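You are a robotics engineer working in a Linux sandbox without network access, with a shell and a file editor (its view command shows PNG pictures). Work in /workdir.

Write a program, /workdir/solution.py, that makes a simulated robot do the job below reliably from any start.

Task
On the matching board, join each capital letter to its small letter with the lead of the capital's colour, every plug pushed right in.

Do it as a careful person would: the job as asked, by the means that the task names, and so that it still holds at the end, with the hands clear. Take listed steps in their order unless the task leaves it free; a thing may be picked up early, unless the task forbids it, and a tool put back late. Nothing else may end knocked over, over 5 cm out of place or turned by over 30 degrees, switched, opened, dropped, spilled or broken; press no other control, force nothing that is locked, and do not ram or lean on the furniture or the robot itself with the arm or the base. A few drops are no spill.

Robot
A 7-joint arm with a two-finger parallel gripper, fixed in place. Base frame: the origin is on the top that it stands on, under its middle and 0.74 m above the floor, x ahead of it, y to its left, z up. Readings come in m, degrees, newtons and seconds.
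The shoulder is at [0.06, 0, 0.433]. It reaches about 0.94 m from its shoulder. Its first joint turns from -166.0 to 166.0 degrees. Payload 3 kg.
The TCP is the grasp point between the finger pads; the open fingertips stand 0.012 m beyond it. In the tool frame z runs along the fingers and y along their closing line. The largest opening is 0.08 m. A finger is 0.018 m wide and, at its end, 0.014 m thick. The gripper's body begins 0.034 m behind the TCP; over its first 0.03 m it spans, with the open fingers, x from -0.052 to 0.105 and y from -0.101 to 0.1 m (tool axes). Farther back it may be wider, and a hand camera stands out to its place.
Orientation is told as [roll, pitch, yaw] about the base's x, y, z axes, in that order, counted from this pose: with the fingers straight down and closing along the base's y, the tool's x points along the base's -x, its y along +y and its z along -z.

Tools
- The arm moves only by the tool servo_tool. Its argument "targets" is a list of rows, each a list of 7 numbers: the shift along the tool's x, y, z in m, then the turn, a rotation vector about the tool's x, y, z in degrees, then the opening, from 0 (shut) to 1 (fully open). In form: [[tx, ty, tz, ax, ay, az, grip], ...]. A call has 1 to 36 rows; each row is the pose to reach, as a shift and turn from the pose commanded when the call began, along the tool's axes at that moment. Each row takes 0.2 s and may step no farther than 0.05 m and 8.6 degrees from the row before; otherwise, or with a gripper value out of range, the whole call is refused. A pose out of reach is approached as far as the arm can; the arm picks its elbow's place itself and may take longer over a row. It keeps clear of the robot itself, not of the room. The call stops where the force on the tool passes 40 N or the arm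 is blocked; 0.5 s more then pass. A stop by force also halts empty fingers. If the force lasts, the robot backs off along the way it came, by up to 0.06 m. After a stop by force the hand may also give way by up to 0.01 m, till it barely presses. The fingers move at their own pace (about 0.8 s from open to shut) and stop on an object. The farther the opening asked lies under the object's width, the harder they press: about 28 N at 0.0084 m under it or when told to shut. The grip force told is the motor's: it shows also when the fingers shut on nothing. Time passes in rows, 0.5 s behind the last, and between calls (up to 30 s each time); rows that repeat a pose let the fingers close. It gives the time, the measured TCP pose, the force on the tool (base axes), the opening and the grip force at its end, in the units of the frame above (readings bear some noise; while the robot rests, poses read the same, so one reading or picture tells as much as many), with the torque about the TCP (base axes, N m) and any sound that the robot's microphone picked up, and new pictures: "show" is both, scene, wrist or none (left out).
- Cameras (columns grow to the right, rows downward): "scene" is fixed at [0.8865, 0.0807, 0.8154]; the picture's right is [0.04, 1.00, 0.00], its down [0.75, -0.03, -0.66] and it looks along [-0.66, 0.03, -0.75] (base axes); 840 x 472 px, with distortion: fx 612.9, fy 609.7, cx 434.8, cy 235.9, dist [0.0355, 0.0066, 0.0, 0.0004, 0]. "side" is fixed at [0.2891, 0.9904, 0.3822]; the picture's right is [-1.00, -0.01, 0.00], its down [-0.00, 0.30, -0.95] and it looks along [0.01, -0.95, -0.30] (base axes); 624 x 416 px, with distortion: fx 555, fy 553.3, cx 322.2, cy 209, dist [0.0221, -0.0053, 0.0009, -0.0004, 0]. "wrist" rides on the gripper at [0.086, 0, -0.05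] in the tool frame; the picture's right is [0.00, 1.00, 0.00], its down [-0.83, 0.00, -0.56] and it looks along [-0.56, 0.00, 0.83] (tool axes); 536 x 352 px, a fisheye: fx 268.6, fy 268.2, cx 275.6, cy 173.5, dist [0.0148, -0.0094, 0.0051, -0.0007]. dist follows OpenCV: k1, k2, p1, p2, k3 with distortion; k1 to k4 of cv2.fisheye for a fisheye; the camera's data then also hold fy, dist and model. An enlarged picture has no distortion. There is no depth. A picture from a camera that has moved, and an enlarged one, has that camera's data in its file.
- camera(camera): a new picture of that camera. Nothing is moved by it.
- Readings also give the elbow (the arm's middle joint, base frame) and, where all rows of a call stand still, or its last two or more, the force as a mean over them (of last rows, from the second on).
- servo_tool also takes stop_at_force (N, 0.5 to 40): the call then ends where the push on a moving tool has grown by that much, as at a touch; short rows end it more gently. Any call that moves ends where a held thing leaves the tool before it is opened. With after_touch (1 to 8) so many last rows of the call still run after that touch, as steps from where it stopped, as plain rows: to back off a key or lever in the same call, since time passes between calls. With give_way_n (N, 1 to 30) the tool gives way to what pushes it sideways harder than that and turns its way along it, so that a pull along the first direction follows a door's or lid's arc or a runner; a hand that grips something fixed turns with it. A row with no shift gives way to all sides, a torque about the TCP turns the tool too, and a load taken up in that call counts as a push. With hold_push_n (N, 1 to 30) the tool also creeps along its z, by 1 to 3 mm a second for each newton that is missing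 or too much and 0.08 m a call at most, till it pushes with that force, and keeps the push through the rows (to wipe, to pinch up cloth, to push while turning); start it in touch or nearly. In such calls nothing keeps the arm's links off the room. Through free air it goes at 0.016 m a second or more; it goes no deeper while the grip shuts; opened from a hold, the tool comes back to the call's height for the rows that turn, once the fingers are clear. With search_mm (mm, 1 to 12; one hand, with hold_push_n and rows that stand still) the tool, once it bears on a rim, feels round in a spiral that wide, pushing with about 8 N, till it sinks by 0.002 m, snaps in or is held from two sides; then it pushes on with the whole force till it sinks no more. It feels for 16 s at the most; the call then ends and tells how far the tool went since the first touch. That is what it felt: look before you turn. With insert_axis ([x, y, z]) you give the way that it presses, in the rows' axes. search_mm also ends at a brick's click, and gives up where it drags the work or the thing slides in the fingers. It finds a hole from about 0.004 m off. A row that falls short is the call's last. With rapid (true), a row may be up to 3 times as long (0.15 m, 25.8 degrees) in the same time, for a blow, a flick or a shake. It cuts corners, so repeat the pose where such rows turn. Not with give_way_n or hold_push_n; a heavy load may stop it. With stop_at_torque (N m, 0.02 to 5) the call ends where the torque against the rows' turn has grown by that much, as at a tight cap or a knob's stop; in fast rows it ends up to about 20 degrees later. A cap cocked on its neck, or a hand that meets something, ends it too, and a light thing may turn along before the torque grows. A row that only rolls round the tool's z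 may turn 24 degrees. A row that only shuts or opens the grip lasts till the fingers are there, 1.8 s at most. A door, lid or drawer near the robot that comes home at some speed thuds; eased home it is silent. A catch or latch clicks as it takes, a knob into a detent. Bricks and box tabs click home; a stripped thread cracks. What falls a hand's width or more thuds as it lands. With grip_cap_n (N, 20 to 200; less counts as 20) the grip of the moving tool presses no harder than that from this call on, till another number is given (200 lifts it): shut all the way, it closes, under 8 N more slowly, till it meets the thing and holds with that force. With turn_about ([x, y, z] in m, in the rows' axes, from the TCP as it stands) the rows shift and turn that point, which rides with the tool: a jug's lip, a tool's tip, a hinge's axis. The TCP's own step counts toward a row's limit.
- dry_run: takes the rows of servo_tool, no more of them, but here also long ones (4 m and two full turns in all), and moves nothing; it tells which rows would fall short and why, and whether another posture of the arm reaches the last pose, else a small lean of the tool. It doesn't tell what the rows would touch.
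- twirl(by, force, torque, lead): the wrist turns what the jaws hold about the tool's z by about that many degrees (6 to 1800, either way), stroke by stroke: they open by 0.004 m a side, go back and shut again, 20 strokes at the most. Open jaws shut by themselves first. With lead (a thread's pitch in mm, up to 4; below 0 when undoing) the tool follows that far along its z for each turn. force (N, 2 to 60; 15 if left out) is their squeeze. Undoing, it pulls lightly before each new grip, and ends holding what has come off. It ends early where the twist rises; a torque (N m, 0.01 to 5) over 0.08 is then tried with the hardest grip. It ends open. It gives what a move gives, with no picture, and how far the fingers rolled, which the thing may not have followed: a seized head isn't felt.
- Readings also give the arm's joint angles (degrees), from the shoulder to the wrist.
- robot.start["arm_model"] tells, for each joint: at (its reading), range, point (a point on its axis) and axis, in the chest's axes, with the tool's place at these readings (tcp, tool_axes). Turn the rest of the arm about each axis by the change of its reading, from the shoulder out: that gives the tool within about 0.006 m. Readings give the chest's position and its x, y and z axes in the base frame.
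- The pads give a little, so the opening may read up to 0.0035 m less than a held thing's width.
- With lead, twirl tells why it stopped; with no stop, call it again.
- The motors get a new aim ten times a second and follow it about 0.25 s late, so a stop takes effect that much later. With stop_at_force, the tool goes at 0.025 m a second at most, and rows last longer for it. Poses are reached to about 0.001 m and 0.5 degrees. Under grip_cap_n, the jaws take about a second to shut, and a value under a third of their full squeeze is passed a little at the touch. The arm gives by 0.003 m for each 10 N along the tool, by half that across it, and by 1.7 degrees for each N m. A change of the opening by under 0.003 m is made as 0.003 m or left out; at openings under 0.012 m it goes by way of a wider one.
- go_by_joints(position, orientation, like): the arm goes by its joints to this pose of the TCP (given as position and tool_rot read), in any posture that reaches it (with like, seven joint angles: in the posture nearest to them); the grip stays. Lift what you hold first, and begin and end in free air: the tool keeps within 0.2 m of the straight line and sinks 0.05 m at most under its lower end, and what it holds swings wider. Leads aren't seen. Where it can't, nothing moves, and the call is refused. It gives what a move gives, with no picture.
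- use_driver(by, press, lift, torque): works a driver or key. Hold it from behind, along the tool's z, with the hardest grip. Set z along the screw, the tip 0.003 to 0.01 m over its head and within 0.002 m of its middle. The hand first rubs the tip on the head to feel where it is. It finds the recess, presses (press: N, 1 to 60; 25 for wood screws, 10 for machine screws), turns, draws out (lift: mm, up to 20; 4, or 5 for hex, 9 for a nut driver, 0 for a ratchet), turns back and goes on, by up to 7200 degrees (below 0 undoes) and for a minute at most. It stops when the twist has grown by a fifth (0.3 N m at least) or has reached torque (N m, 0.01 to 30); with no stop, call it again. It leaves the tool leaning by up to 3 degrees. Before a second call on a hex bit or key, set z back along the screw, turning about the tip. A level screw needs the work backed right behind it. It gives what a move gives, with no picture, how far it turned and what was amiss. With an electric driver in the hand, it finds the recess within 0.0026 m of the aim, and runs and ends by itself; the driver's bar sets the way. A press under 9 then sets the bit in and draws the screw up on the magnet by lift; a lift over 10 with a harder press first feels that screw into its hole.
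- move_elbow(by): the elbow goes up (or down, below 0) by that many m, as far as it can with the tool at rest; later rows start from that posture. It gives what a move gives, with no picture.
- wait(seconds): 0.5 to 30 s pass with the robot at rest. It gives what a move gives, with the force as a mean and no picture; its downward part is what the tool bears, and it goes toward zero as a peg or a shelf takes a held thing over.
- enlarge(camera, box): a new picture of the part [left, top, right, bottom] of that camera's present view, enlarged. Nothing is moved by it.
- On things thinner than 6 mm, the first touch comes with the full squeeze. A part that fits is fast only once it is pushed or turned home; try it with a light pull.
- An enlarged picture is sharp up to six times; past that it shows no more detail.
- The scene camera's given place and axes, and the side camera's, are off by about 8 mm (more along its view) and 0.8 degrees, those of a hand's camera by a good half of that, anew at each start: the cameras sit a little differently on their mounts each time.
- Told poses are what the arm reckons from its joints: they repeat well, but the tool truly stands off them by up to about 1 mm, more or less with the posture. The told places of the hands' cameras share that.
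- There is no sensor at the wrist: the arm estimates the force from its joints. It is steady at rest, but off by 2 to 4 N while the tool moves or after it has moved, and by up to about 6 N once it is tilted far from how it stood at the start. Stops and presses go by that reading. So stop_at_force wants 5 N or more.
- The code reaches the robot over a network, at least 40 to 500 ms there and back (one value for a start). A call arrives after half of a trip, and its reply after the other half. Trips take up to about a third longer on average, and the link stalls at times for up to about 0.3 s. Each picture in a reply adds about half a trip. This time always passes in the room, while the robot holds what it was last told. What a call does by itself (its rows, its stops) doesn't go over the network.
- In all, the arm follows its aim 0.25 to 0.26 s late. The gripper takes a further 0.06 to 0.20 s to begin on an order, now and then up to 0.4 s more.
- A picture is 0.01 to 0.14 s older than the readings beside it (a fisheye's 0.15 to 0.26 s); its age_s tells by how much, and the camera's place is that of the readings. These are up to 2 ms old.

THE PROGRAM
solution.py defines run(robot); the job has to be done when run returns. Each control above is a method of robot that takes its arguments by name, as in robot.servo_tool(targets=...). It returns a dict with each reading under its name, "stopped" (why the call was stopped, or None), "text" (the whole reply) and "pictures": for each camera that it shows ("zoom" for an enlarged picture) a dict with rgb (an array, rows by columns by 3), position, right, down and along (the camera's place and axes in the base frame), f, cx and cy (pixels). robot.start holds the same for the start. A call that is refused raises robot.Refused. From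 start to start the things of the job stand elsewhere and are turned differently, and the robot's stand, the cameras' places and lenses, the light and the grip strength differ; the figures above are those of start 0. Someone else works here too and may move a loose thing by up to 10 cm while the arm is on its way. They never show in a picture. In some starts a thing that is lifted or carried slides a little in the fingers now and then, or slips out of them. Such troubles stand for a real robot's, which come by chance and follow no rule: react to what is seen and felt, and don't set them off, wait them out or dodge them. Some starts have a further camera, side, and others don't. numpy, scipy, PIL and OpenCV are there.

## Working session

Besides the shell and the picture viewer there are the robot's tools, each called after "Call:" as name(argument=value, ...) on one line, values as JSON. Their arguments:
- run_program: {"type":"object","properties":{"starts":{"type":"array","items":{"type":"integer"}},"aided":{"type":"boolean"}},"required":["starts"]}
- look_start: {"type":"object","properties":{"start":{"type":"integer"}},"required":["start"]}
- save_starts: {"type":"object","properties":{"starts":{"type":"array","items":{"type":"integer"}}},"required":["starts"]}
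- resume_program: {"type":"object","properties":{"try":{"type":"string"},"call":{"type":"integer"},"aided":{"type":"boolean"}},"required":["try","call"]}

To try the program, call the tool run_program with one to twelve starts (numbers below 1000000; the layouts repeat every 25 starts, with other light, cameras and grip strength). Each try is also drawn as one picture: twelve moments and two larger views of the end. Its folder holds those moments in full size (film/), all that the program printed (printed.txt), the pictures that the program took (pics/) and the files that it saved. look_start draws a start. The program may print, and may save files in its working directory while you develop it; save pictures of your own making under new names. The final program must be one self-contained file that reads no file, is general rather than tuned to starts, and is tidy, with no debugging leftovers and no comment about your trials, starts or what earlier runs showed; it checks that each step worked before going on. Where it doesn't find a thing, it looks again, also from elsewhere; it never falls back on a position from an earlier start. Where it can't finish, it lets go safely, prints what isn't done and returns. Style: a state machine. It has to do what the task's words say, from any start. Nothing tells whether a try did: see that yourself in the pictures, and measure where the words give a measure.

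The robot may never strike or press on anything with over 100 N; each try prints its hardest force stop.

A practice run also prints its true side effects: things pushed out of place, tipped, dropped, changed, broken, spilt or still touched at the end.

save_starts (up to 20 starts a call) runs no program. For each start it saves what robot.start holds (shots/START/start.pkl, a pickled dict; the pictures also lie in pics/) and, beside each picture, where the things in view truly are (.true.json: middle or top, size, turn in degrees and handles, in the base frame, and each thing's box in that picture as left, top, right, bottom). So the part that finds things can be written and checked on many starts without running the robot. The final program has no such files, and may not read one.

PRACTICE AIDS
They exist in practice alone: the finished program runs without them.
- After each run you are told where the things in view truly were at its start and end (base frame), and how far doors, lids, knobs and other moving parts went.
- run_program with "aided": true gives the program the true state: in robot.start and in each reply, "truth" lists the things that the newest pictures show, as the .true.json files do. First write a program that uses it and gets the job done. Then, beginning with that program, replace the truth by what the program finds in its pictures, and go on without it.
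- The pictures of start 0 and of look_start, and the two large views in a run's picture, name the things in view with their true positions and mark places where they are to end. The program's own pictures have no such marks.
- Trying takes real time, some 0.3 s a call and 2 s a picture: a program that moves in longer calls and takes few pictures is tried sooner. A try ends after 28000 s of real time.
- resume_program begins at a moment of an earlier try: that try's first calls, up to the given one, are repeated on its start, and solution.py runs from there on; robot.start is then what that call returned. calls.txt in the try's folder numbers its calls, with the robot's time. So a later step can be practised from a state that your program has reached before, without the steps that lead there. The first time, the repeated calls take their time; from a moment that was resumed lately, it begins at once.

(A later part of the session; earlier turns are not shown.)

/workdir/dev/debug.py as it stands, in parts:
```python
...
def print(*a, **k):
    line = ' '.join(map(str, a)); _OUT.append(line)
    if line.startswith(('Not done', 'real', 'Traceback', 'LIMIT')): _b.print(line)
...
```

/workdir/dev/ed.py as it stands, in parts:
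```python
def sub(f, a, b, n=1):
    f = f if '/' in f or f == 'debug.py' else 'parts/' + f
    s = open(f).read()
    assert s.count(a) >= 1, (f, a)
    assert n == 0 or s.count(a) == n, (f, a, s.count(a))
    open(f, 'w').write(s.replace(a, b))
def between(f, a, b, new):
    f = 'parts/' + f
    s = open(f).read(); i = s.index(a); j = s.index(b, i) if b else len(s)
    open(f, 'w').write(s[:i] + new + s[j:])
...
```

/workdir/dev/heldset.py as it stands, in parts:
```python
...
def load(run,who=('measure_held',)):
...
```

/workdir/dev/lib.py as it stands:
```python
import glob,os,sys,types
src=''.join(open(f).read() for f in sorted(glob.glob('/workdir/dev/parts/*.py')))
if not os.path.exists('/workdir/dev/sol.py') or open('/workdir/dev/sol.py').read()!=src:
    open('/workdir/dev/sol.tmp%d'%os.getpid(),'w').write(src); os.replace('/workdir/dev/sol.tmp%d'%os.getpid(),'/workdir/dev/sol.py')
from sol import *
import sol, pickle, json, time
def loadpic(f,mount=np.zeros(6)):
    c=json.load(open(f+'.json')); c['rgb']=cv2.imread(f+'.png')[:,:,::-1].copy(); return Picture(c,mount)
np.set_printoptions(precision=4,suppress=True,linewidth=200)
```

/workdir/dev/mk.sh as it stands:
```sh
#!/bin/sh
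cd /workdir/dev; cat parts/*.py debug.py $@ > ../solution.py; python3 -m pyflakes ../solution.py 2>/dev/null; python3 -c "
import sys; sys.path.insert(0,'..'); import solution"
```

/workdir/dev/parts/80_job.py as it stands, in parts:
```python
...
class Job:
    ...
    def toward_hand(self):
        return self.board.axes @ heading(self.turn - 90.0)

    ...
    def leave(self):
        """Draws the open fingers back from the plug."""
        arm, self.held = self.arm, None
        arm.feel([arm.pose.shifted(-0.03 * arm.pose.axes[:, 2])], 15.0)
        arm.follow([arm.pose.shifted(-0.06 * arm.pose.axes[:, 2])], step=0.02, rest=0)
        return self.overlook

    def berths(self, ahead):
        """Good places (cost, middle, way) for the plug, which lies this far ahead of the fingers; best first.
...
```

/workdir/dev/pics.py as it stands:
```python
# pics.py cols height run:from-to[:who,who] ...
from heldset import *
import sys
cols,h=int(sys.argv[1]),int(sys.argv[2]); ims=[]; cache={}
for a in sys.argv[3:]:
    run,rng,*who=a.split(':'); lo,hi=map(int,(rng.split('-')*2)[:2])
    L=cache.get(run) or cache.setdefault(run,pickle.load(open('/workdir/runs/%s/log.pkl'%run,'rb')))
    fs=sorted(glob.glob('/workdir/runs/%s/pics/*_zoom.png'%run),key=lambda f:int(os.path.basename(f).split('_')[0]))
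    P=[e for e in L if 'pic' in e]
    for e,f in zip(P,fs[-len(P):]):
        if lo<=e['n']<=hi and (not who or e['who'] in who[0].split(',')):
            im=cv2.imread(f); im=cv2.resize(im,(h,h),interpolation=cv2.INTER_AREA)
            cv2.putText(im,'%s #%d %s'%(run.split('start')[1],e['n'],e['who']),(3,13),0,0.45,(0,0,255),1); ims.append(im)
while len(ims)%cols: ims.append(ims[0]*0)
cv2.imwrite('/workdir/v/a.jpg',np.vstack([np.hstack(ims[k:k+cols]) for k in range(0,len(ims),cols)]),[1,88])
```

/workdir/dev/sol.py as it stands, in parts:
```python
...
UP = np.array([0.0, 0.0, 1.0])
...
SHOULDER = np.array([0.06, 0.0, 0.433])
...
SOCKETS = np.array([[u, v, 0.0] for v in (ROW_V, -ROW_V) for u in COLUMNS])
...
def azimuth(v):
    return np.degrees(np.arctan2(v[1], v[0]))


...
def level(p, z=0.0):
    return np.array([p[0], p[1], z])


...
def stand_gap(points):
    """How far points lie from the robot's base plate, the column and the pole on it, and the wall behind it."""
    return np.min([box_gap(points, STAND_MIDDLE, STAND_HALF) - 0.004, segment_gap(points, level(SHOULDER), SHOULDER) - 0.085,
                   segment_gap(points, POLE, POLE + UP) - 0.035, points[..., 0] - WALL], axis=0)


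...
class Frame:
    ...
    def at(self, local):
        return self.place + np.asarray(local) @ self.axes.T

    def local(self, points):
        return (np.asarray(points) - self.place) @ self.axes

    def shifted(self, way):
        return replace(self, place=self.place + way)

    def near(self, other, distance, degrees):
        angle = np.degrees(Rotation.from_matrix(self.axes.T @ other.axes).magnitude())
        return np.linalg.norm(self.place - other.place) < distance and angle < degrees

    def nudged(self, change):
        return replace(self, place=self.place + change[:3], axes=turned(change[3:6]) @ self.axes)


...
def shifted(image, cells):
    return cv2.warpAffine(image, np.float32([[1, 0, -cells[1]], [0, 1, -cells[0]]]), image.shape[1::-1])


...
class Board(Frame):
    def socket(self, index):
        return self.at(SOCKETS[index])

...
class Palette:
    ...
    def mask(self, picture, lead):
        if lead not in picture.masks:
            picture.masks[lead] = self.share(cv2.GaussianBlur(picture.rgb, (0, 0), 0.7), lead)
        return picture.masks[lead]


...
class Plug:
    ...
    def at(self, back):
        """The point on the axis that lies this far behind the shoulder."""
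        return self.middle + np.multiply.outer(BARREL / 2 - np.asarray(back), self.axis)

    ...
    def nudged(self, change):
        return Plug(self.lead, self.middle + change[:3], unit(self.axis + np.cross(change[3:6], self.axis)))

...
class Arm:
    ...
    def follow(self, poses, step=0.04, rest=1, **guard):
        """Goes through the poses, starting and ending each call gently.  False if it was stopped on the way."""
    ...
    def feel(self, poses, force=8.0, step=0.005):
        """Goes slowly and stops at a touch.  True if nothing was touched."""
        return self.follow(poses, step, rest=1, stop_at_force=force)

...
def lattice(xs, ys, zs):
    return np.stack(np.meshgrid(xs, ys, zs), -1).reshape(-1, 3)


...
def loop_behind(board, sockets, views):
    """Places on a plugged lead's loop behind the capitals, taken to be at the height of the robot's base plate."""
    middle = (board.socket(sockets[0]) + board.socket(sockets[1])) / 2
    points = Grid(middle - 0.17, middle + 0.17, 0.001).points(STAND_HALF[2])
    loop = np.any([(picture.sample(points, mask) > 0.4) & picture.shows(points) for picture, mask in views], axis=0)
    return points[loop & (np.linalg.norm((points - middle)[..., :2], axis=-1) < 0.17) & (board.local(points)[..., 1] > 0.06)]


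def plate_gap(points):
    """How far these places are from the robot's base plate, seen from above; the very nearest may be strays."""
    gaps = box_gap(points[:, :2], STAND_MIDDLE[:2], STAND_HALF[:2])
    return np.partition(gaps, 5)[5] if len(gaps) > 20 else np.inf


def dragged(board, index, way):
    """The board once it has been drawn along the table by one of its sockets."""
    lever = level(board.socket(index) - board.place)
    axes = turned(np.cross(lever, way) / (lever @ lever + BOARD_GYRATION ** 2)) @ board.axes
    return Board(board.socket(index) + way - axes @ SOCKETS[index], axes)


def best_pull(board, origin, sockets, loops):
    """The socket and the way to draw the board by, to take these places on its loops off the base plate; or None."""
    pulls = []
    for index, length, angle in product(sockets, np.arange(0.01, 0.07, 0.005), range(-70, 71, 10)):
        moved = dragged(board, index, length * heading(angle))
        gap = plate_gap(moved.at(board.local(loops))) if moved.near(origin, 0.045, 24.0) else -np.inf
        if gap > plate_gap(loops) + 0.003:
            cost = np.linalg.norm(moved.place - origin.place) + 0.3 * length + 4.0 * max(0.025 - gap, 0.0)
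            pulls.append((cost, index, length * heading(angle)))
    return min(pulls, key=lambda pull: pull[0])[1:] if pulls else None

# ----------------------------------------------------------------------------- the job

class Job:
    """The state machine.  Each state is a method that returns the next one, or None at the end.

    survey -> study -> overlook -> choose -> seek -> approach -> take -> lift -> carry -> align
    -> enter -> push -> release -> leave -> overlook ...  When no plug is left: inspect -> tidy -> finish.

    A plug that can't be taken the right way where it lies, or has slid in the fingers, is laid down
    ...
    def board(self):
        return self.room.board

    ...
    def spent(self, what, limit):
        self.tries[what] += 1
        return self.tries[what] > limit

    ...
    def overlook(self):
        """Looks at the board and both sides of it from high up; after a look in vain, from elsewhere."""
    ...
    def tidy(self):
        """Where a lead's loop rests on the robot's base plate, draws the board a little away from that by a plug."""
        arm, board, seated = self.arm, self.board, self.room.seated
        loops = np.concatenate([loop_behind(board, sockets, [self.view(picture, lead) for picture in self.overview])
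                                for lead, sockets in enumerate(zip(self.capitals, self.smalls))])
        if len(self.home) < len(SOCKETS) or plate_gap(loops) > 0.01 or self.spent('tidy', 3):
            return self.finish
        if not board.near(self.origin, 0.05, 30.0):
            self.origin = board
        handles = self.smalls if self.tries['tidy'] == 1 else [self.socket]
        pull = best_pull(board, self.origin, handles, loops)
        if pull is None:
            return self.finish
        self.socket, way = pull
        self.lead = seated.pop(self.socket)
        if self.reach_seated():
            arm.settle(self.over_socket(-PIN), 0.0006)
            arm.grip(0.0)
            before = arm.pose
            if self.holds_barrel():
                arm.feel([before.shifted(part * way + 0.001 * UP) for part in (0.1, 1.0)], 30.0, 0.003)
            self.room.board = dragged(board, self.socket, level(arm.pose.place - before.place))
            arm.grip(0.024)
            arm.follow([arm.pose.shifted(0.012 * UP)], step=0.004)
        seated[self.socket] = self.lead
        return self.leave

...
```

Call:
resume_program(try="034_start53", call=302, aided=true)

```text
start 53: the program ran to its end; ended at 715 s after 79 calls; force stops 0; side effects: none; picture: runs/037_start53/film.png
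truly, at the start (base frame, m): pink lead middle [0.172, 0.017, 0.003]; pink plug middle [0.219, -0.088, 0.006], turned 14.0 degrees; pink plug middle [0.181, -0.101, 0.006], turned 14.0 degrees; yellow lead middle [0.253, -0.098, 0.007]; yellow plug middle [0.317, -0.194, 0.006], turned 23.0 degrees; yellow plug middle [0.28, -0.21, 0.006], turned 23.0 degrees; green lead middle [0.348, -0.088, 0.004]; green plug middle [0.428, -0.172, 0.006], turned 32.0 degrees; green plug middle [0.393, -0.194, 0.007], turned 30.0 degrees; blue lead middle [0.347, 0.44, 0.004]; blue plug middle [0.236, 0.472, 0.006], turned -118.0 degrees; blue plug middle [0.255, 0.509, 0.007], turned -120.0 degrees; matching board middle [0.247, 0.219, 0.021], turned 78.0 degrees
truly, at the end (base frame, m): pink lead middle [0.299, 0.113, 0.038]; pink plug middle [0.204, 0.128, 0.052], turned 145.0 degrees; pink plug middle [0.379, -0.025, 0.006], turned 23.0 degrees; yellow lead middle [0.178, 0.322, 0.071]; yellow plug middle [0.218, 0.192, 0.052], turned 141.0 degrees; yellow plug middle [0.053, 0.433, 0.007], turned -123.0 degrees; green lead middle [0.177, 0.367, 0.055]; green plug middle [0.232, 0.257, 0.052], turned 121.0 degrees; green plug middle [0.03, 0.434, 0.006], turned -122.0 degrees; blue lead middle [0.178, 0.399, 0.036]; blue plug middle [0.138, 0.56, 0.006], turned 20.0 degrees; blue plug middle [0.246, 0.321, 0.052], turned 129.0 degrees; matching board middle [0.247, 0.22, 0.02], turned 78.0 degrees
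0 [0.2077, 0.1272, 0.0904] [1.1, 0.4, -5.4] [-0.21, -0.56, 0.05] [[0.247, 0.22, 0.02]]
1 [0.2242, 0.1245, 0.0951] [-0.5, 3.1, -1.5] [-0.3, -0.54, 0.1] [[0.247, 0.22, 0.02]]
2 [0.2421, 0.1207, 0.0984] [0.8, 3.5, -0.1] [-0.22, -0.73, 0.11] [[0.247, 0.22, 0.02]]
3 [0.2591, 0.1176, 0.1021] [-0.9, 3.0, 0.1] [-0.21, -0.71, -0.07] [[0.247, 0.22, 0.02]]
4 [0.2712, 0.1147, 0.1154] [0.3, 1.9, -0.1] [-0.17, -0.57, -0.02] [[0.247, 0.22, 0.02]]
5 [0.284, 0.1123, 0.1281] [-0.6, 2.9, -0.1] [-0.23, -0.64, 0.02] [[0.247, 0.22, 0.02]]
LIMIT
real 253 t714 home [0, 1, 2, 3] seek0:2
```

```bash
cd /workdir/runs/037_start53; cut -c1-150 trace.txt; python - <<'EOF'
import cv2,glob,numpy as np
ims=[]
for k in range(6):
    im=cv2.imread('cwrist%d.jpg'%k)[110:352,120:440]
    im=cv2.resize(im,(560,420),interpolation=cv2.INTER_CUBIC); cv2.putText(im,str(k),(3,15),0,0.6,(0,0,255),2); ims.append(im)
cv2.imwrite('/workdir/v/a.jpg',np.vstack([np.hstack(ims[k:k+3]) for k in range(0,len(ims),3)]),[1,88])
EOF
```

```text
#302 t594 lift 
#308 t608 carry 
     trail az-57 c0.0
     turn 0 [  14    7   10  168   31   45 -174]
#313 t623 align 
     held True a49.4 grip[-6.7 -0.1  6.4] tilt 0.1 true 0 gap 0.0105
#318 t630 enter 
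     held True a50.0 grip[-6.8 -0.2  6.4] tilt 0.6 true 0 gap 0.0105
     #323 STOP 7: dF as much as was aske [0.2163, 0.1253, 0.0783] F [0.2, 1.8, 2.5]
     tip [ 0.2 -1.1 -0.4]
#323 t637 withdraw 
#324 t639 enter 
     held True a48.3 grip[-6.8 -0.2  6.5] tilt 1.5 true 1 gap 0.0105
     #329 STOP 10: dF as much as was ask [0.2168, 0.1251, 0.0781] F [1.3, 2.4, 1.0]
     tip [ 0.  -1.8 -0.5]
#329 t646 withdraw 
#330 t648 enter 
     held True a47.1 grip[-6.8 -0.3  6.5] tilt 1.2 true 1 gap 0.0105
     #335 STOP 9: dF as much as was aske [0.2134, 0.1257, 0.0775] F [1.0, 3.3, 0.1]
     #336 STOP 6: dF as much as was aske [0.2133, 0.1256, 0.0763] F [1.4, 1.9, 0.3]
     tip [-0.1  1.5 -2.2]
#336 t657 withdraw 
#337 t658 enter 
     held True a45.4 grip[-6.8 -0.2  6.4] tilt 1.5 true 0 gap 0.0105
     #342 STOP 9: dF as much as was aske [0.216, 0.1268, 0.0773] F [1.2, 1.8, 1.0]
     tip [ 1.6 -0.9 -0.6]
#342 t665 withdraw 
#343 t667 enter 
     held True a46.0 grip[-6.8 -0.2  6.3] tilt 0.9 true 2 gap 0.0105
     #346 STOP 11: dF as much as was ask [0.2152, 0.1242, 0.0764] F [0.0, 2.3, 0.9]
     tip [-0.7 -0.6 -3.8]
#347 t674 push 
     #348 STOP 8: dF as much as was aske [0.2155, 0.1241, 0.0684] F [1.2, 2.0, 3.6]
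     tip [-0.6 -0.6 -9.6]
#348 t676 release 
     stands 6.0 A [0.205, 0.127, 0.058]
#351 t681 press 
     #355 STOP 11: dF as much as was ask heard snap [0.2087, 0.1265, 0.0831] F [2.8, 1.0, 1.6]
#355 t688 release 
     stands -0.25 A [0.204, 0.128, 0.052]
#358 t691 leave 
LIMIT
real 253 t714 home [0, 1, 2, 3] seek0:2
```

View /workdir/v/a.jpg

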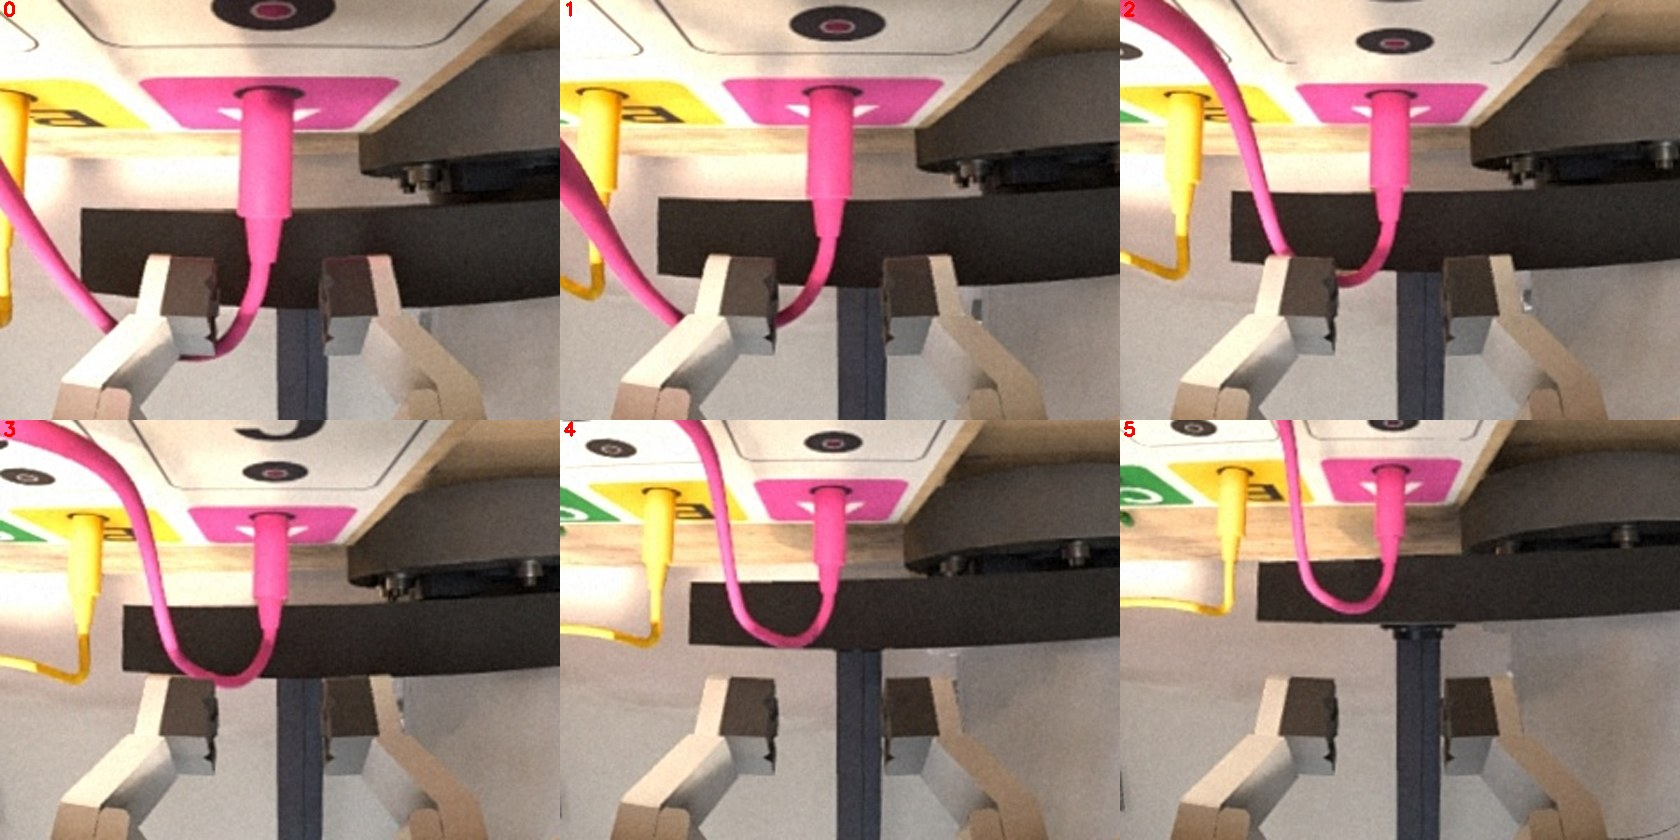

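```bash
cd /workdir/dev; python - <<'EOF'
from ed import *
between(J, "    def leave(self):", "    def berths(", '''    def leave(self):
        """Draws the open fingers back from the plug, at first nearly level, so that its cord slides off them."""
        arm, self.held = self.arm, None
        arm.feel([arm.pose.shifted(0.055 * self.toward_hand() + 0.011 * UP)], 15.0)
        arm.follow([arm.pose.shifted(-0.06 * arm.pose.axes[:, 2])], step=0.02, rest=0)
        return self.overlook

''')
EOF
grep -n "def leave" -A8 parts/80_job.py; cat ed.py; cd ..; awk '/^#3[6-9][0-9] |^#4[0-9][0-9] /{p=1} /^#50[0-9]/{p=0} p' runs/034_start53/trace.txt | cut -c1-170 | head -70; cat dev/parts/40_print.py
```

```text
592:    def leave(self):
593-        """Draws the open fingers back from the plug, at first nearly level, so that its cord slides off them."""
594-        arm, self.held = self.arm, None
595-        arm.feel([arm.pose.shifted(0.055 * self.toward_hand() + 0.011 * UP)], 15.0)
596-        arm.follow([arm.pose.shifted(-0.06 * arm.pose.axes[:, 2])], step=0.02, rest=0)
597-        return self.overlook
598-
599-    def berths(self, ahead):
600-        """Good places (cost, middle, way) for the plug, which lies this far ahead of the fingers; best first.
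def sub(f, a, b, n=1):
    f = f if '/' in f or f == 'debug.py' else 'parts/' + f
    s = open(f).read()
    assert s.count(a) >= 1, (f, a)
    assert n == 0 or s.count(a) == n, (f, a, s.count(a))
    open(f, 'w').write(s.replace(a, b))
def between(f, a, b, new):
    f = 'parts/' + f
    s = open(f).read(); i = s.index(a); j = s.index(b, i) if b else len(s)
    open(f, 'w').write(s[:i] + new + s[j:])
J, P = '80_job.py', '70_plan.py'
#370 t719 approach 
     under g<y
#374 t726 seek yellow>b
     near (y [0.089 0.301 0.004] az112 dip-3) +1
#382 t739 approach 
     under g<y
#388 t752 seek green>c
     near +0
     near (g [0.071 0.353 0.006] az89 dip1) +2
#401 t774 approach 
     grasp cost 3.9 yaw -91 lean -15 open 0.023 -> (g [0.071 0.352 0.006] az89 dip-0) [  56   31   23  147  -40   24 -152]
#412 t802 take 
     held True a-3.2 grip[-14.2  -0.9  12.8] tilt 78.2 true 90 gap 0.011
#422 t815 lift 
#426 t834 relay 
     #431 STOP 9: dF as much as was aske [0.2982, 0.375, 0.0165] F [-0.4, 2.7, 0.0]
     laid [0.299 0.375 0.017] yaw -96
#431 t847 let_go 
#432 t849 back_off 
     under y<g
#440 t868 seek green>c
     near (g [0.271 0.384 0.006] az61 dip1) +2
#454 t888 approach 
     grasp cost 1.8 yaw -143 lean 44 open 0.032 -> (g [0.271 0.384 0.007] az61 dip1) [  61   31    4  144 -148   40   -7]
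#463 t912 take 
     held True a42.8 grip[-6.8 -0.2  6.7] tilt 91.1 true 90 gap 0.011
#471 t923 lift 
#474 t940 carry 
     turn 0 [  47   28  -38  140    8   65 -201]
#478 t949 align 
#479 t949 regain_board 
#481 t953 carry 
     turn 0 [  24   23  -17  140   -3   65 -191]
#485 t962 align 
#486 t962 regain_board 
#488 t966 carry 
     turn 0 [  12   22   -6  140   -8   65 -188]
#491 t974 align 
#492 t974 regain_board 
#494 t978 carry 
     turn 0 [  13   22   -7  139   -7   65 -188]
#497 t986 align 
#498 t986 regain_board 

# ----------------------------------------------------------------------------- letters and colours

def glyph(ink):
    """A letter's largest blot, cut to its outline and scaled to a square, as a unit vector."""
    count, labels, stats, _ = cv2.connectedComponentsWithStats(ink.astype(np.uint8))
    if count < 2:
        return np.zeros(24 * 24)
    biggest = 1 + stats[1:, cv2.CC_STAT_AREA].argmax()
    left, top, width, height = stats[biggest, :4]
    blot = (labels[top:top + height, left:left + width] == biggest).astype(np.float32)
    scaled = cv2.GaussianBlur(cv2.resize(blot, (24, 24), interpolation=cv2.INTER_AREA), (0, 0), 1.2).ravel()
    return unit(scaled - scaled.mean())


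def model_glyph(letter):
    canvas = np.zeros((160, 160), np.uint8)
    cv2.putText(canvas, letter, (30, 120), cv2.FONT_HERSHEY_SIMPLEX, 4, 1, 15)
    return glyph(canvas)


def read_row(pictures, board, sockets, letters):
    """The socket, among those of one row, that each of the letters is printed beside."""
    likeness = np.zeros((len(letters), len(sockets)))
    for picture in pictures:
        for k, index in enumerate(sockets):
            middle = SOCKETS[index][:2] + [0.0, np.sign(SOCKETS[index][1]) * 0.028]
            patch = board.face(picture, middle, [0.019, 0.0185], 0.0005)
            border = np.concatenate([patch[:, :3], patch[:, -3:]], 1).reshape(-1, 3)
            contrast = np.linalg.norm(patch - np.median(border, axis=0), axis=-1)
            seen = glyph(contrast > 0.5 * np.percentile(contrast, 95))
            likeness[:, k] += [seen @ model_glyph(letter) for letter in letters]
    return [sockets[k] for k in linear_sum_assignment(-likeness)[1]]


class Palette:
    """The capitals' colours, by which the leads are told from each other and from the table."""

    def __init__(self, pictures, board, capitals):
        patches = [[board.face(picture, SOCKETS[index][:2] + [side, 0.0], [0.004, 0.006], 0.001)
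                    for picture in pictures for side in (-0.018, 0.018)] for index in capitals]
        self.colours = np.median(chroma(np.array(patches)).reshape(len(capitals), -1, 2), axis=1)
        self.wood = np.median([wood_colour(picture) for picture in pictures], axis=0)

    def share(self, rgb, lead):
        """From 0 to 1: how much each pixel has this lead's colour rather than any other."""
        own = self.colours[lead]
        others = np.vstack([np.delete(self.colours, lead, 0), self.wood, [0.0, 0.0], [0.0, 0.0]])
        toward = (own - others) / ((own - others) ** 2).sum(1, keepdims=True)
        glare = np.clip((rgb.sum(-1) - rgb.max(-1) - rgb.min(-1) - 225.0) / 30.0, 0.0, 1.0)     # bleaches a colour
        progress = ((1.0 + 0.6 * glare[..., None]) * chroma(rgb) @ toward.T - (others * toward).sum(1)).min(-1)
        return np.clip(2.0 * progress - 0.4, 0.0, 1.0).astype(np.float32)

    def tiles_fit(self, picture, board, capitals):
        """Whether the picture shows the capitals' tiles where this board has them."""
        shares = []
        for lead, index in enumerate(capitals):
            corners = board.at([[SOCKETS[index][0] + u, v, 0.0] for u in (-0.021, 0.021) for v in (0.016, 0.066)])
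            shares += list(self.share(picture.sample(corners[None])[0], lead)[picture.shows(corners)])
        return len(shares) >= 3 and np.mean(np.array(shares) > 0.4) > 0.65

    def fit_tiles(self, picture, board, capitals):
        """The board, moved a little to where the capitals' tiles take in the most of their colours."""
        step, score = 0.001, 0.0
        moves = lattice(*[np.arange(-0.025, 0.0251, step)] * 2, np.radians(np.arange(-10.0, 10.1, 0.5)))
        span = np.arange(-0.09, 0.0901, step)
        for lead, index in enumerate(capitals):
            middle = np.array([SOCKETS[index][0], TILE_V, 0.0])
            points = board.at(middle + lattice(span, span, 0.0)).reshape(len(span), len(span), 3)
            share = np.where(picture.shows(points), self.share(picture.sample(points), lead), np.float32(0.4))
            filled = cv2.blur(share, tuple(2 * np.round(TILE_HALF / step).astype(int) + 1))
            cells = np.round((moves[:, :2] + np.outer(moves[:, 2], np.cross(UP, middle)[:2]) - span[0]) / step).astype(int)
            score = score + filled[cells[:, 1], cells[:, 0]]
        best = moves[score > score.max() - 0.01].mean(0)
        return board.nudged(np.append(board.axes @ level(best), best[2] * UP))

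    def mask(self, picture, lead):
        if lead not in picture.masks:
            picture.masks[lead] = self.share(cv2.GaussianBlur(picture.rgb, (0, 0), 0.7), lead)
        return picture.masks[lead]


def wood_colour(picture):
    colour = chroma(picture.rgb[::4, ::4]).reshape(-1, 2)
    warm = (colour[:, 1] > 0.09) & (colour[:, 1] < 0.27) & (colour[:, 0] > 0.0)
    return np.median(colour[warm], axis=0) if warm.sum() > 100 else np.array([0.07, 0.14])
```

```bash
cd /workdir/dev; python pics.py 4 450 034_start53:436-493:overlook,align,regain_board; python - <<'EOF'
from heldset import *
L=pickle.load(open('/workdir/runs/034_start53/log.pkl','rb'))
for e in L:
    if 'pic' in e and 320<e['n']<493 and e['who'] in('overlook','align','regain_board'):
        t=[t for t in e['truth'] if 'board' in t['name']]
        print(e['n'],e['who'],np.round(e['board'][0],4),'%.1f'%np.degrees(np.arctan2(e['board'][1][1,0],e['board'][1][0,0])),np.round(e['board'][1][:2,2],3), t and {k:t[0][k] for k in t[0] if k in('centre','turn','tilt','yaw')})
EOF
```

```text
334 overlook [0.2488 0.2188 0.0404] 78.6 [0.    0.001] {'centre': [0.305, 0.089, 0.025], 'yaw': 108.0, 'tilt': 4}
335 overlook [0.2488 0.2188 0.0404] 78.6 [0.    0.001] {'centre': [0.305, 0.089, 0.025], 'yaw': 108.0, 'tilt': 4}
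351 overlook [0.305  0.0882 0.0462] 108.6 [-0.002  0.   ] []
352 overlook [0.305  0.0882 0.0462] 108.6 [-0.002  0.   ] []
373 overlook [0.3027 0.0895 0.048 ] 108.6 [-0.001 -0.004] {'centre': [0.305, 0.089, 0.025], 'yaw': 108.0, 'tilt': 4}
374 overlook [0.3027 0.0895 0.048 ] 108.6 [-0.001 -0.004] {'centre': [0.305, 0.089, 0.025], 'yaw': 108.0, 'tilt': 4}
387 overlook [0.3043 0.0884 0.0471] 108.6 [-0.001 -0.004] {'centre': [0.305, 0.089, 0.025], 'yaw': 108.0, 'tilt': 4}
388 overlook [0.3043 0.0884 0.0471] 108.6 [-0.001 -0.004] {'centre': [0.305, 0.089, 0.025], 'yaw': 108.0, 'tilt': 4}
439 overlook [0.3043 0.0882 0.0469] 108.6 [-0.001 -0.004] {'centre': [0.305, 0.089, 0.025], 'yaw': 108.0, 'tilt': 4}
440 overlook [0.3043 0.0882 0.0469] 108.6 [-0.001 -0.004] {'centre': [0.305, 0.089, 0.025], 'yaw': 108.0, 'tilt': 4}
479 align [0.3042 0.0886 0.0469] 108.6 [-0.001 -0.002] {'centre': [0.305, 0.089, 0.025], 'yaw': 108.0, 'tilt': 4}
481 regain_board [0.3042 0.0886 0.0469] 108.6 [-0.001 -0.002] {'centre': [0.305, 0.089, 0.025], 'yaw': 108.0, 'tilt': 4}
486 align [0.3044 0.0883 0.0469] 108.7 [-0.002 -0.001] {'centre': [0.305, 0.089, 0.025], 'yaw': 108.0, 'tilt': 4}
488 regain_board [0.3044 0.0883 0.0469] 108.7 [-0.002 -0.001] {'centre': [0.305, 0.089, 0.025], 'yaw': 108.0, 'tilt': 4}
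492 align [0.3049 0.0883 0.0468] 108.7 [-0.002 -0.002] {'centre': [0.305, 0.089, 0.025], 'yaw': 108.0, 'tilt': 4}
```

View /workdir/v/a.jpg

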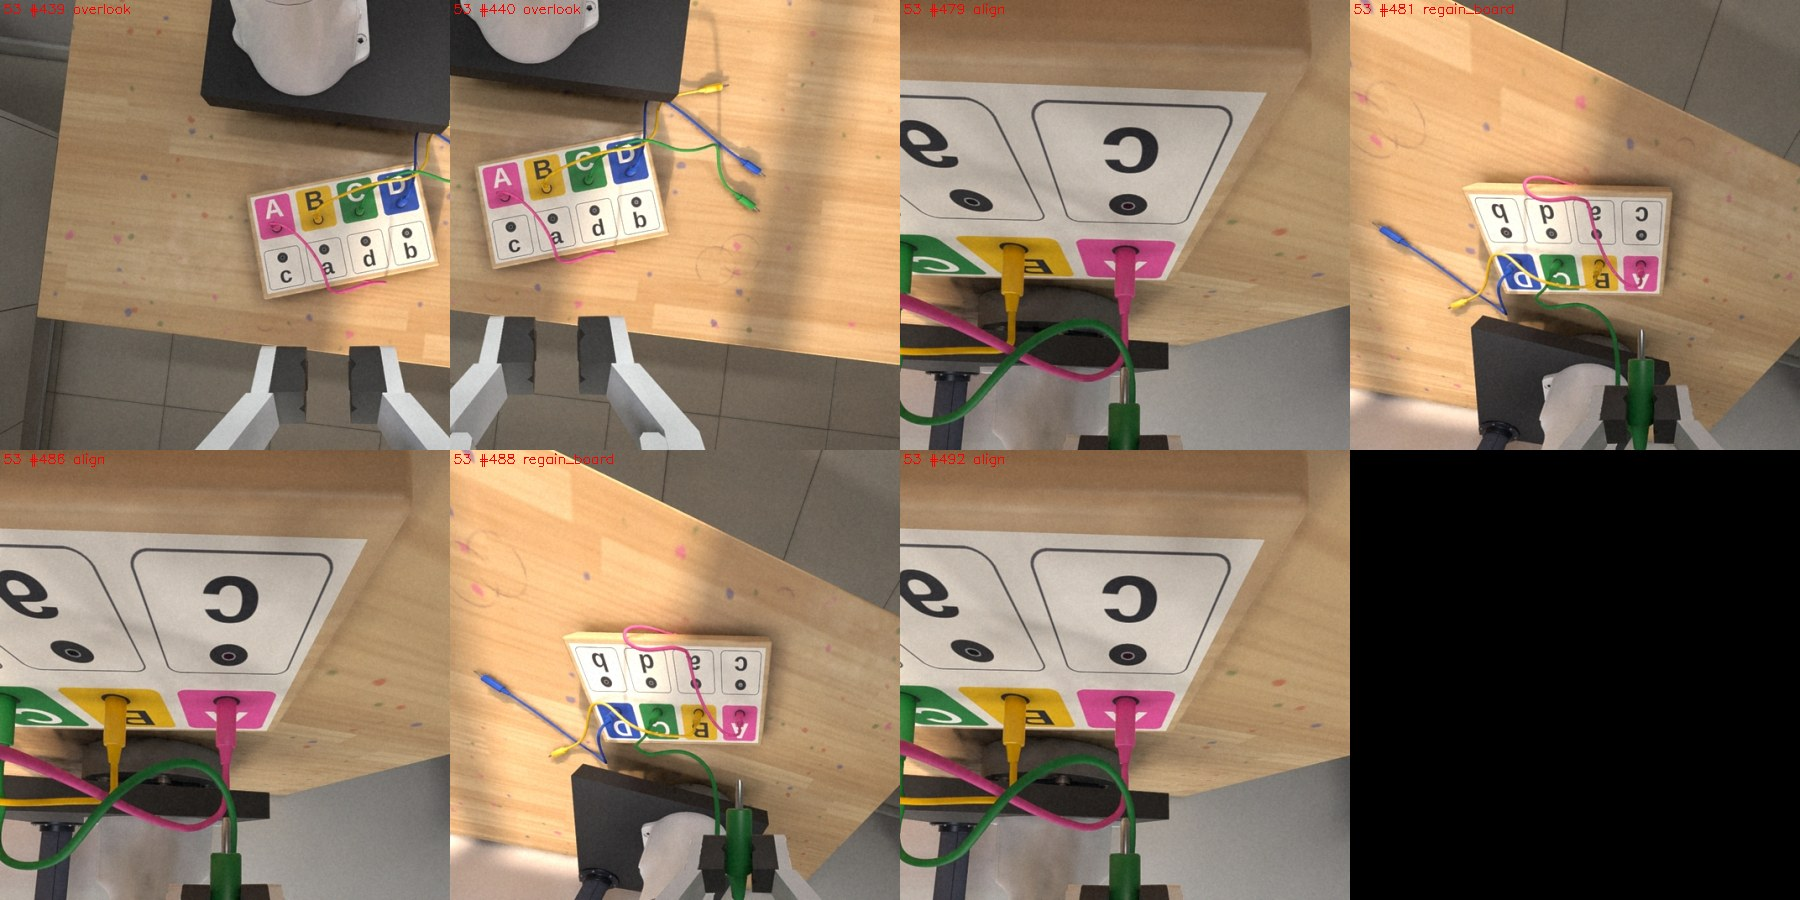

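```bash
cd /workdir/dev; grep -n "pull\|tidy" ../runs/034_start61/trace.txt | cut -c1-200; cat ends.py; python pics.py 3 620 034_start61:560-900:overlook; tail -3 ../runs/034_start61/calls.txt; grep -l "pull" ../runs/03[34]*/trace.txt | while read f; do echo $f; grep "pull " $f | cut -c1-160; done
```

```text
225:#662 t1257 tidy 
226:     pull (7, array([ 0.0542,  0.0096, -0.    ])) gap -45 -> -6 board [0.2323 0.2198] 75
228:#683 t1300 tidy 
229:     pull (7, array([ 0.0087, -0.005 , -0.    ])) gap -11 -> -7 board [0.268  0.2388] 64
231:#703 t1343 tidy 
232:     pull None gap -9 None board [0.2716 0.2367] 62
import sys,cv2,numpy as np,glob
ims=[cv2.imread('/workdir/runs/%s/film.png'%r)[-400:] for r in sys.argv[1:]]
cv2.imwrite('/workdir/v/a.jpg',np.vstack(ims),[1,88])
702 1342.8 s enlarge
703 1343.0 s enlarge
704 1346.3 s servo_tool
../runs/033_start61/trace.txt
     pull (4, array([ 0.065,  0.   , -0.   ])) gaps [ 65.  64. -22. 119.] board [0.2326 0.2198] 75
     pull None gaps [118.  51. -14. 137.] board [0.2695 0.2167] 89
../runs/033_start64/trace.txt
     pull (5, array([ 0.035,  0.   , -0.   ])) gaps [ 99.  -6.  -4. 105.] board [0.2674 0.2106] 114
../runs/034_start55/trace.txt
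     pull (7, array([ 0.0376,  0.0137, -0.    ])) gap -21 -> 9 board [0.2669 0.1989] 95
../runs/034_start61/trace.txt
     pull (7, array([ 0.0542,  0.0096, -0.    ])) gap -45 -> -6 board [0.2323 0.2198] 75
     pull (7, array([ 0.0087, -0.005 , -0.    ])) gap -11 -> -7 board [0.268  0.2388] 64
     pull None gap -9 None board [0.2716 0.2367] 62
../runs/034_start70/trace.txt
     pull (4, array([ 0.0303,  0.0175, -0.    ])) gap 2 -> 25 board [0.2591 0.267 ] 105
     pull (4, array([ 0.0173,  0.01  , -0.    ])) gap 9 -> 26 board [0.2745 0.2751] 113
../runs/034_start82/trace.txt
     pull (7, array([ 0.0591,  0.0104, -0.    ])) gap -26 -> 21 board [0.2466 0.2414] 81
../runs/034_start83/trace.txt
     pull (5, array([ 0.0295, -0.0052, -0.    ])) gap -3 -> 25 board [ 0.2894 -0.1534] 101
```

View /workdir/v/a.jpg

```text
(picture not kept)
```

```bash
cd /workdir/dev; cat t55.py; python - <<'EOF'
from ed import *
between(P, "def best_pull(", None, '''def best_pull(board, origin, sockets, loops):
    """The socket and the way to draw the board by, to take these places on its loops off the base plate; or None.

    The board is to stay near its first place.  It may take a pull at either end to turn it as needed.
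    """
    def gap(place):
        return plate_gap(place.at(board.local(loops)))

    def apart(one, other):
        return np.linalg.norm(one.at(SOCKETS) - other.at(SOCKETS), axis=1).mean()

    span = np.linspace(-0.04, 0.04, 17)
    places = [origin.nudged(np.array([x, y, 0.0, 0.0, 0.0, turn]))
              for x, y, turn in lattice(span[8:], span, np.radians(np.arange(-24, 25, 4))) if np.hypot(x, y) < 0.0415]
    goal = min((place for place in places if place.gap(SHOULDER) > min(board.gap(SHOULDER), 0.14)),
               key=lambda place: apart(place, board) + 4.0 * max(0.025 - gap(place), 0.0), default=board)
    pulls = [(index, level(goal.socket(index) - board.socket(index))) for index in sockets]
    return min(pulls, key=lambda pull: apart(dragged(board, *pull), goal)) if gap(goal) > gap(board) + 0.003 else None
''')
sub(J, '''plate_gap(loops) > 0.01 or self.spent('tidy', 3):
            return self.finish
        if not board.near(self.origin, 0.05, 30.0):
            self.origin = board
        handles = self.smalls if self.tries['tidy'] == 1 else [self.socket]
        pull = best_pull(board, self.origin, handles, loops)
''', '''plate_gap(loops) > 0.01 or self.spent('tidy', 4):
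            return self.finish
        if self.tries['tidy'] == 1 and not board.near(self.origin, 0.05, 30.0):
            self.origin = board
        pull = best_pull(board, self.origin, self.smalls, loops)
''')
EOF
./mk.sh; grep -n "tidy" ../runs/034_start{55,70,82,83}/trace.txt ../runs/033_start{61,64}/trace.txt
```

```text
from heldset import *
import sys
for arg in sys.argv[1:]:
    run,n=arg.split(':'); es=[e for e in load(run,('<listcomp>','overlook')) if e['state']=='overlook' and e['n']<=int(n)][-2:]
    job=es[0]['job']; pal=job['palette']; B=Board(*es[0]['board'])
    loops=np.concatenate([loop_behind(B,s,[(e['picture'],pal.mask(e['picture'],l)) for e in es]) for l,s in enumerate(zip(job['capitals'],job['smalls']))])
    t0=time.time(); r=best_pull(B,B,job['smalls'],loops); M=r and dragged(B,*r)
    print(run,len(loops),'gap %.0f'%(1000*plate_gap(loops)),r,r and ('%.0f'%(1000*plate_gap(M.at(B.local(loops)))),M.place-B.place,azimuth(M.axes[:,0])-azimuth(B.axes[:,0])),'%.1fs'%(time.time()-t0))
../runs/034_start55/trace.txt:222:#660 t1293 tidy 
../runs/034_start55/trace.txt:226:#680 t1335 tidy 
../runs/034_start70/trace.txt:221:#610 t1097 tidy 
../runs/034_start70/trace.txt:225:#632 t1138 tidy 
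../runs/034_start70/trace.txt:228:#655 t1184 tidy 
../runs/034_start82/trace.txt:220:#604 t1271 tidy 
../runs/034_start82/trace.txt:223:#623 t1317 tidy 
../runs/034_start83/trace.txt:225:#602 t1257 tidy 
../runs/034_start83/trace.txt:229:#623 t1303 tidy 
../runs/033_start61/trace.txt:277:#805 t1500 tidy 
../runs/033_start61/trace.txt:280:#826 t1544 tidy 
../runs/033_start64/trace.txt:305:#825 t1571 tidy 
../runs/033_start64/trace.txt:309:#847 t1615 tidy 
```

```bash
cd /workdir/dev; cat > t55.py <<'EOF'
from heldset import *
import sys
for arg in sys.argv[1:]:
    run,n=arg.split(':'); es=[e for e in load(run,('<listcomp>','overlook')) if e['state']=='overlook' and e['n']<=int(n)][-2:]
    job=es[0]['job']; pal=job['palette']; O=B=Board(*es[0]['board'])
    loops=np.concatenate([loop_behind(B,s,[(e['picture'],pal.mask(e['picture'],l)) for e in es]) for l,s in enumerate(zip(job['capitals'],job['smalls']))])
    print(run,len(loops),'gap %.0f'%(1000*plate_gap(loops)),'base %.3f'%B.gap(SHOULDER))
    for k in range(4):
        if plate_gap(loops)>0.01: break
        t0=time.time(); r=best_pull(B,O,job['smalls'],loops)
        if r is None: print('   none'); break
        M=dragged(B,*r); loops=M.at(B.local(loops)); B=M
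        print('   ',r[0],r[1].round(3),'%.0f'%(1000*plate_gap(loops)),'moved %.3f %.0f'%(np.linalg.norm(M.place-O.place),azimuth(M.axes[:,0])-azimuth(O.axes[:,0])),'%.1fs'%(time.time()-t0))
EOF
python t55.py 034_start61:662 034_start55:660 034_start70:610 034_start82:604 034_start83:602 033_start61:805 033_start64:825
```

```text
034_start61 1172 gap -45 base 0.119
    4 [-0.041  0.05   0.   ] -2 moved 0.052 -11 0.2s
    7 [ 0.038 -0.024  0.   ] 8 moved 0.038 -23 0.2s
    4 [-0.004  0.003  0.   ] 12 moved 0.040 -24 0.2s
034_start55 1207 gap -21 base 0.141
    7 [ 0.055 -0.005  0.   ] 16 moved 0.030 -14 0.2s
034_start70 1412 gap 2 base 0.186
    4 [0.033 0.017 0.   ] 27 moved 0.020 10 0.3s
034_start82 1186 gap -26 base 0.141
    7 [0.05  0.001 0.   ] 6 moved 0.033 -12 0.3s
    7 [ 0.015 -0.     0.   ] 19 moved 0.044 -15 0.3s
034_start83 2399 gap -3 base 0.122
    7 [ 0.046 -0.003  0.   ] 26 moved 0.025 -12 0.4s
033_start61 1235 gap -22 base 0.119
    7 [ 0.053 -0.002  0.   ] 14 moved 0.036 -12 0.3s
033_start64 1778 gap -6 base 0.189
    6 [ 0.038 -0.001  0.   ] 24 moved 0.033 -6 0.3s
```

```bash
cd /workdir/dev; python - <<'EOF'
from ed import *
between(P, "    def gap(place):", None, '''    def gap(place):
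        return plate_gap(place.at(board.local(loops)))

    def apart(one, other):
        return np.linalg.norm(one.at(SOCKETS) - other.at(SOCKETS), axis=1).mean()

    def roomy(place):
        return stand_gap(place.at(SOCKETS)).min() > min(stand_gap(origin.at(SOCKETS)).min() - 0.005, 0.07)

    span = np.linspace(-0.04, 0.04, 17)
    places = [origin.nudged(np.array([x, y, 0.0, 0.0, 0.0, turn]))
              for x, y, turn in lattice(span[8:], span, np.radians(np.arange(-24, 25, 4))) if np.hypot(x, y) < 0.0435]
    goal = min(filter(roomy, places), key=lambda place: apart(place, board) + 4.0 * max(0.025 - gap(place), 0.0))
    pulls = [(index, level(goal.socket(index) - board.socket(index))) for index in sockets]
    pulls = [pull for pull in pulls if roomy(dragged(board, *pull)) and gap(goal) > gap(board) + 0.003]
    return min(pulls, key=lambda pull: apart(dragged(board, *pull), goal), default=None)
''')
EOF
./mk.sh; python t55.py 034_start61:662 034_start55:660 034_start70:610 034_start82:604 034_start83:602 033_start61:805 033_start64:825
```

```text
034_start61 1172 gap -45 base 0.119
    7 [ 0.067 -0.003  0.   ] -2 moved 0.047 -16 0.4s
    4 [-0.024  0.016  0.   ] 6 moved 0.042 -23 0.4s
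   none
034_start55 1207 gap -21 base 0.141
    7 [ 0.055 -0.005  0.   ] 16 moved 0.030 -14 0.5s
034_start70 1412 gap 2 base 0.186
    4 [0.033 0.017 0.   ] 27 moved 0.020 10 0.6s
034_start82 1186 gap -26 base 0.141
    7 [0.055 0.006 0.   ] 14 moved 0.039 -13 0.4s
034_start83 2399 gap -3 base 0.122
    7 [ 0.046 -0.003  0.   ] 26 moved 0.025 -12 0.7s
033_start61 1235 gap -22 base 0.119
    7 [ 0.053 -0.002  0.   ] 14 moved 0.036 -12 0.4s
033_start64 1778 gap -6 base 0.189
    6 [ 0.038 -0.001  0.   ] 24 moved 0.033 -6 0.5s
```

```bash
cd /workdir/dev; cat > y1.py <<'EOF'
FROM = ('034_start61', 662, 'tidy')
def PREP(j): j.overlook()
LIMIT = 2000
EOF
./mk.sh resume.py y1.py
```

```text
(no output)
```

Call:
resume_program(try="034_start61", call=662, aided=true)

```text
start 61: the program ran to its end; ended at 1417 s after 71 calls; force stops 0; side effects: none; picture: runs/038_start61/film.png
truly, at the start (base frame, m): pink lead middle [0.156, -0.092, 0.004]; pink plug middle [0.213, -0.194, 0.006], turned 17.0 degrees; pink plug middle [0.173, -0.206, 0.007], turned 15.0 degrees; yellow lead middle [0.302, -0.088, 0.003]; yellow plug middle [0.318, -0.203, 0.006], turned -4.0 degrees; yellow plug middle [0.277, -0.2, 0.007], turned -6.0 degrees; green lead middle [0.367, -0.085, 0.005]; green plug middle [0.418, -0.189, 0.006], turned 14.0 degrees; green plug middle [0.379, -0.199, 0.006], turned 14.0 degrees; blue lead middle [0.357, 0.439, 0.004]; blue plug middle [0.241, 0.427, 0.006], turned -96.0 degrees; blue plug middle [0.245, 0.468, 0.007], turned -98.0 degrees
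truly, at the end (base frame, m): pink lead middle [0.232, 0.136, 0.064]; pink plug middle [0.272, 0.209, 0.052], turned -67.0 degrees; pink plug middle [0.203, 0.164, 0.052], turned 102.0 degrees; yellow lead middle [0.291, 0.308, 0.078]; yellow plug middle [0.227, 0.226, 0.052], turned 60.0 degrees; yellow plug middle [0.32, 0.332, 0.053], turned 158.0 degrees; green lead middle [0.198, 0.238, 0.086]; green plug middle [0.248, 0.147, 0.052], turned -130.0 degrees; green plug middle [0.251, 0.287, 0.052], turned 118.0 degrees; blue lead middle [0.299, 0.365, 0.075]; blue plug middle [0.296, 0.27, 0.052], turned -145.0 degrees; blue plug middle [0.275, 0.349, 0.052], turned 112.0 degrees; matching board middle [0.26, 0.249, 0.02], turned 69.0 degrees
real 378 t1417 home [0, 1, 2, 3, 4, 5, 6, 7] seek1:2 seek0:2 seek7:3
```

```bash
cd /workdir/dev; cut -c1-170 ../runs/038_start61/trace.txt; python pics.py 3 520 038_start61:660-900:overlook
```

```text
#669 t1269 tidy 
     pull (7, array([ 0.0678, -0.0028,  0.    ])) gap -45 -> -2 board [0.2323 0.2198] 75
#681 t1302 leave 
#690 t1318 tidy 
     pull (7, array([-0.059 ,  0.0303,  0.    ])) gap 5 -> -20 board [0.2765 0.2326] 59
#703 t1351 leave 
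#712 t1367 tidy 
     pull (7, array([ 0.0367, -0.0049,  0.    ])) gap 1 -> 26 board [0.2403 0.246 ] 76
#723 t1397 leave 
#732 t1413 tidy 
#732 t1413 finish 
real 378 t1417 home [0, 1, 2, 3, 4, 5, 6, 7] seek1:2 seek0:2 seek7:3
```

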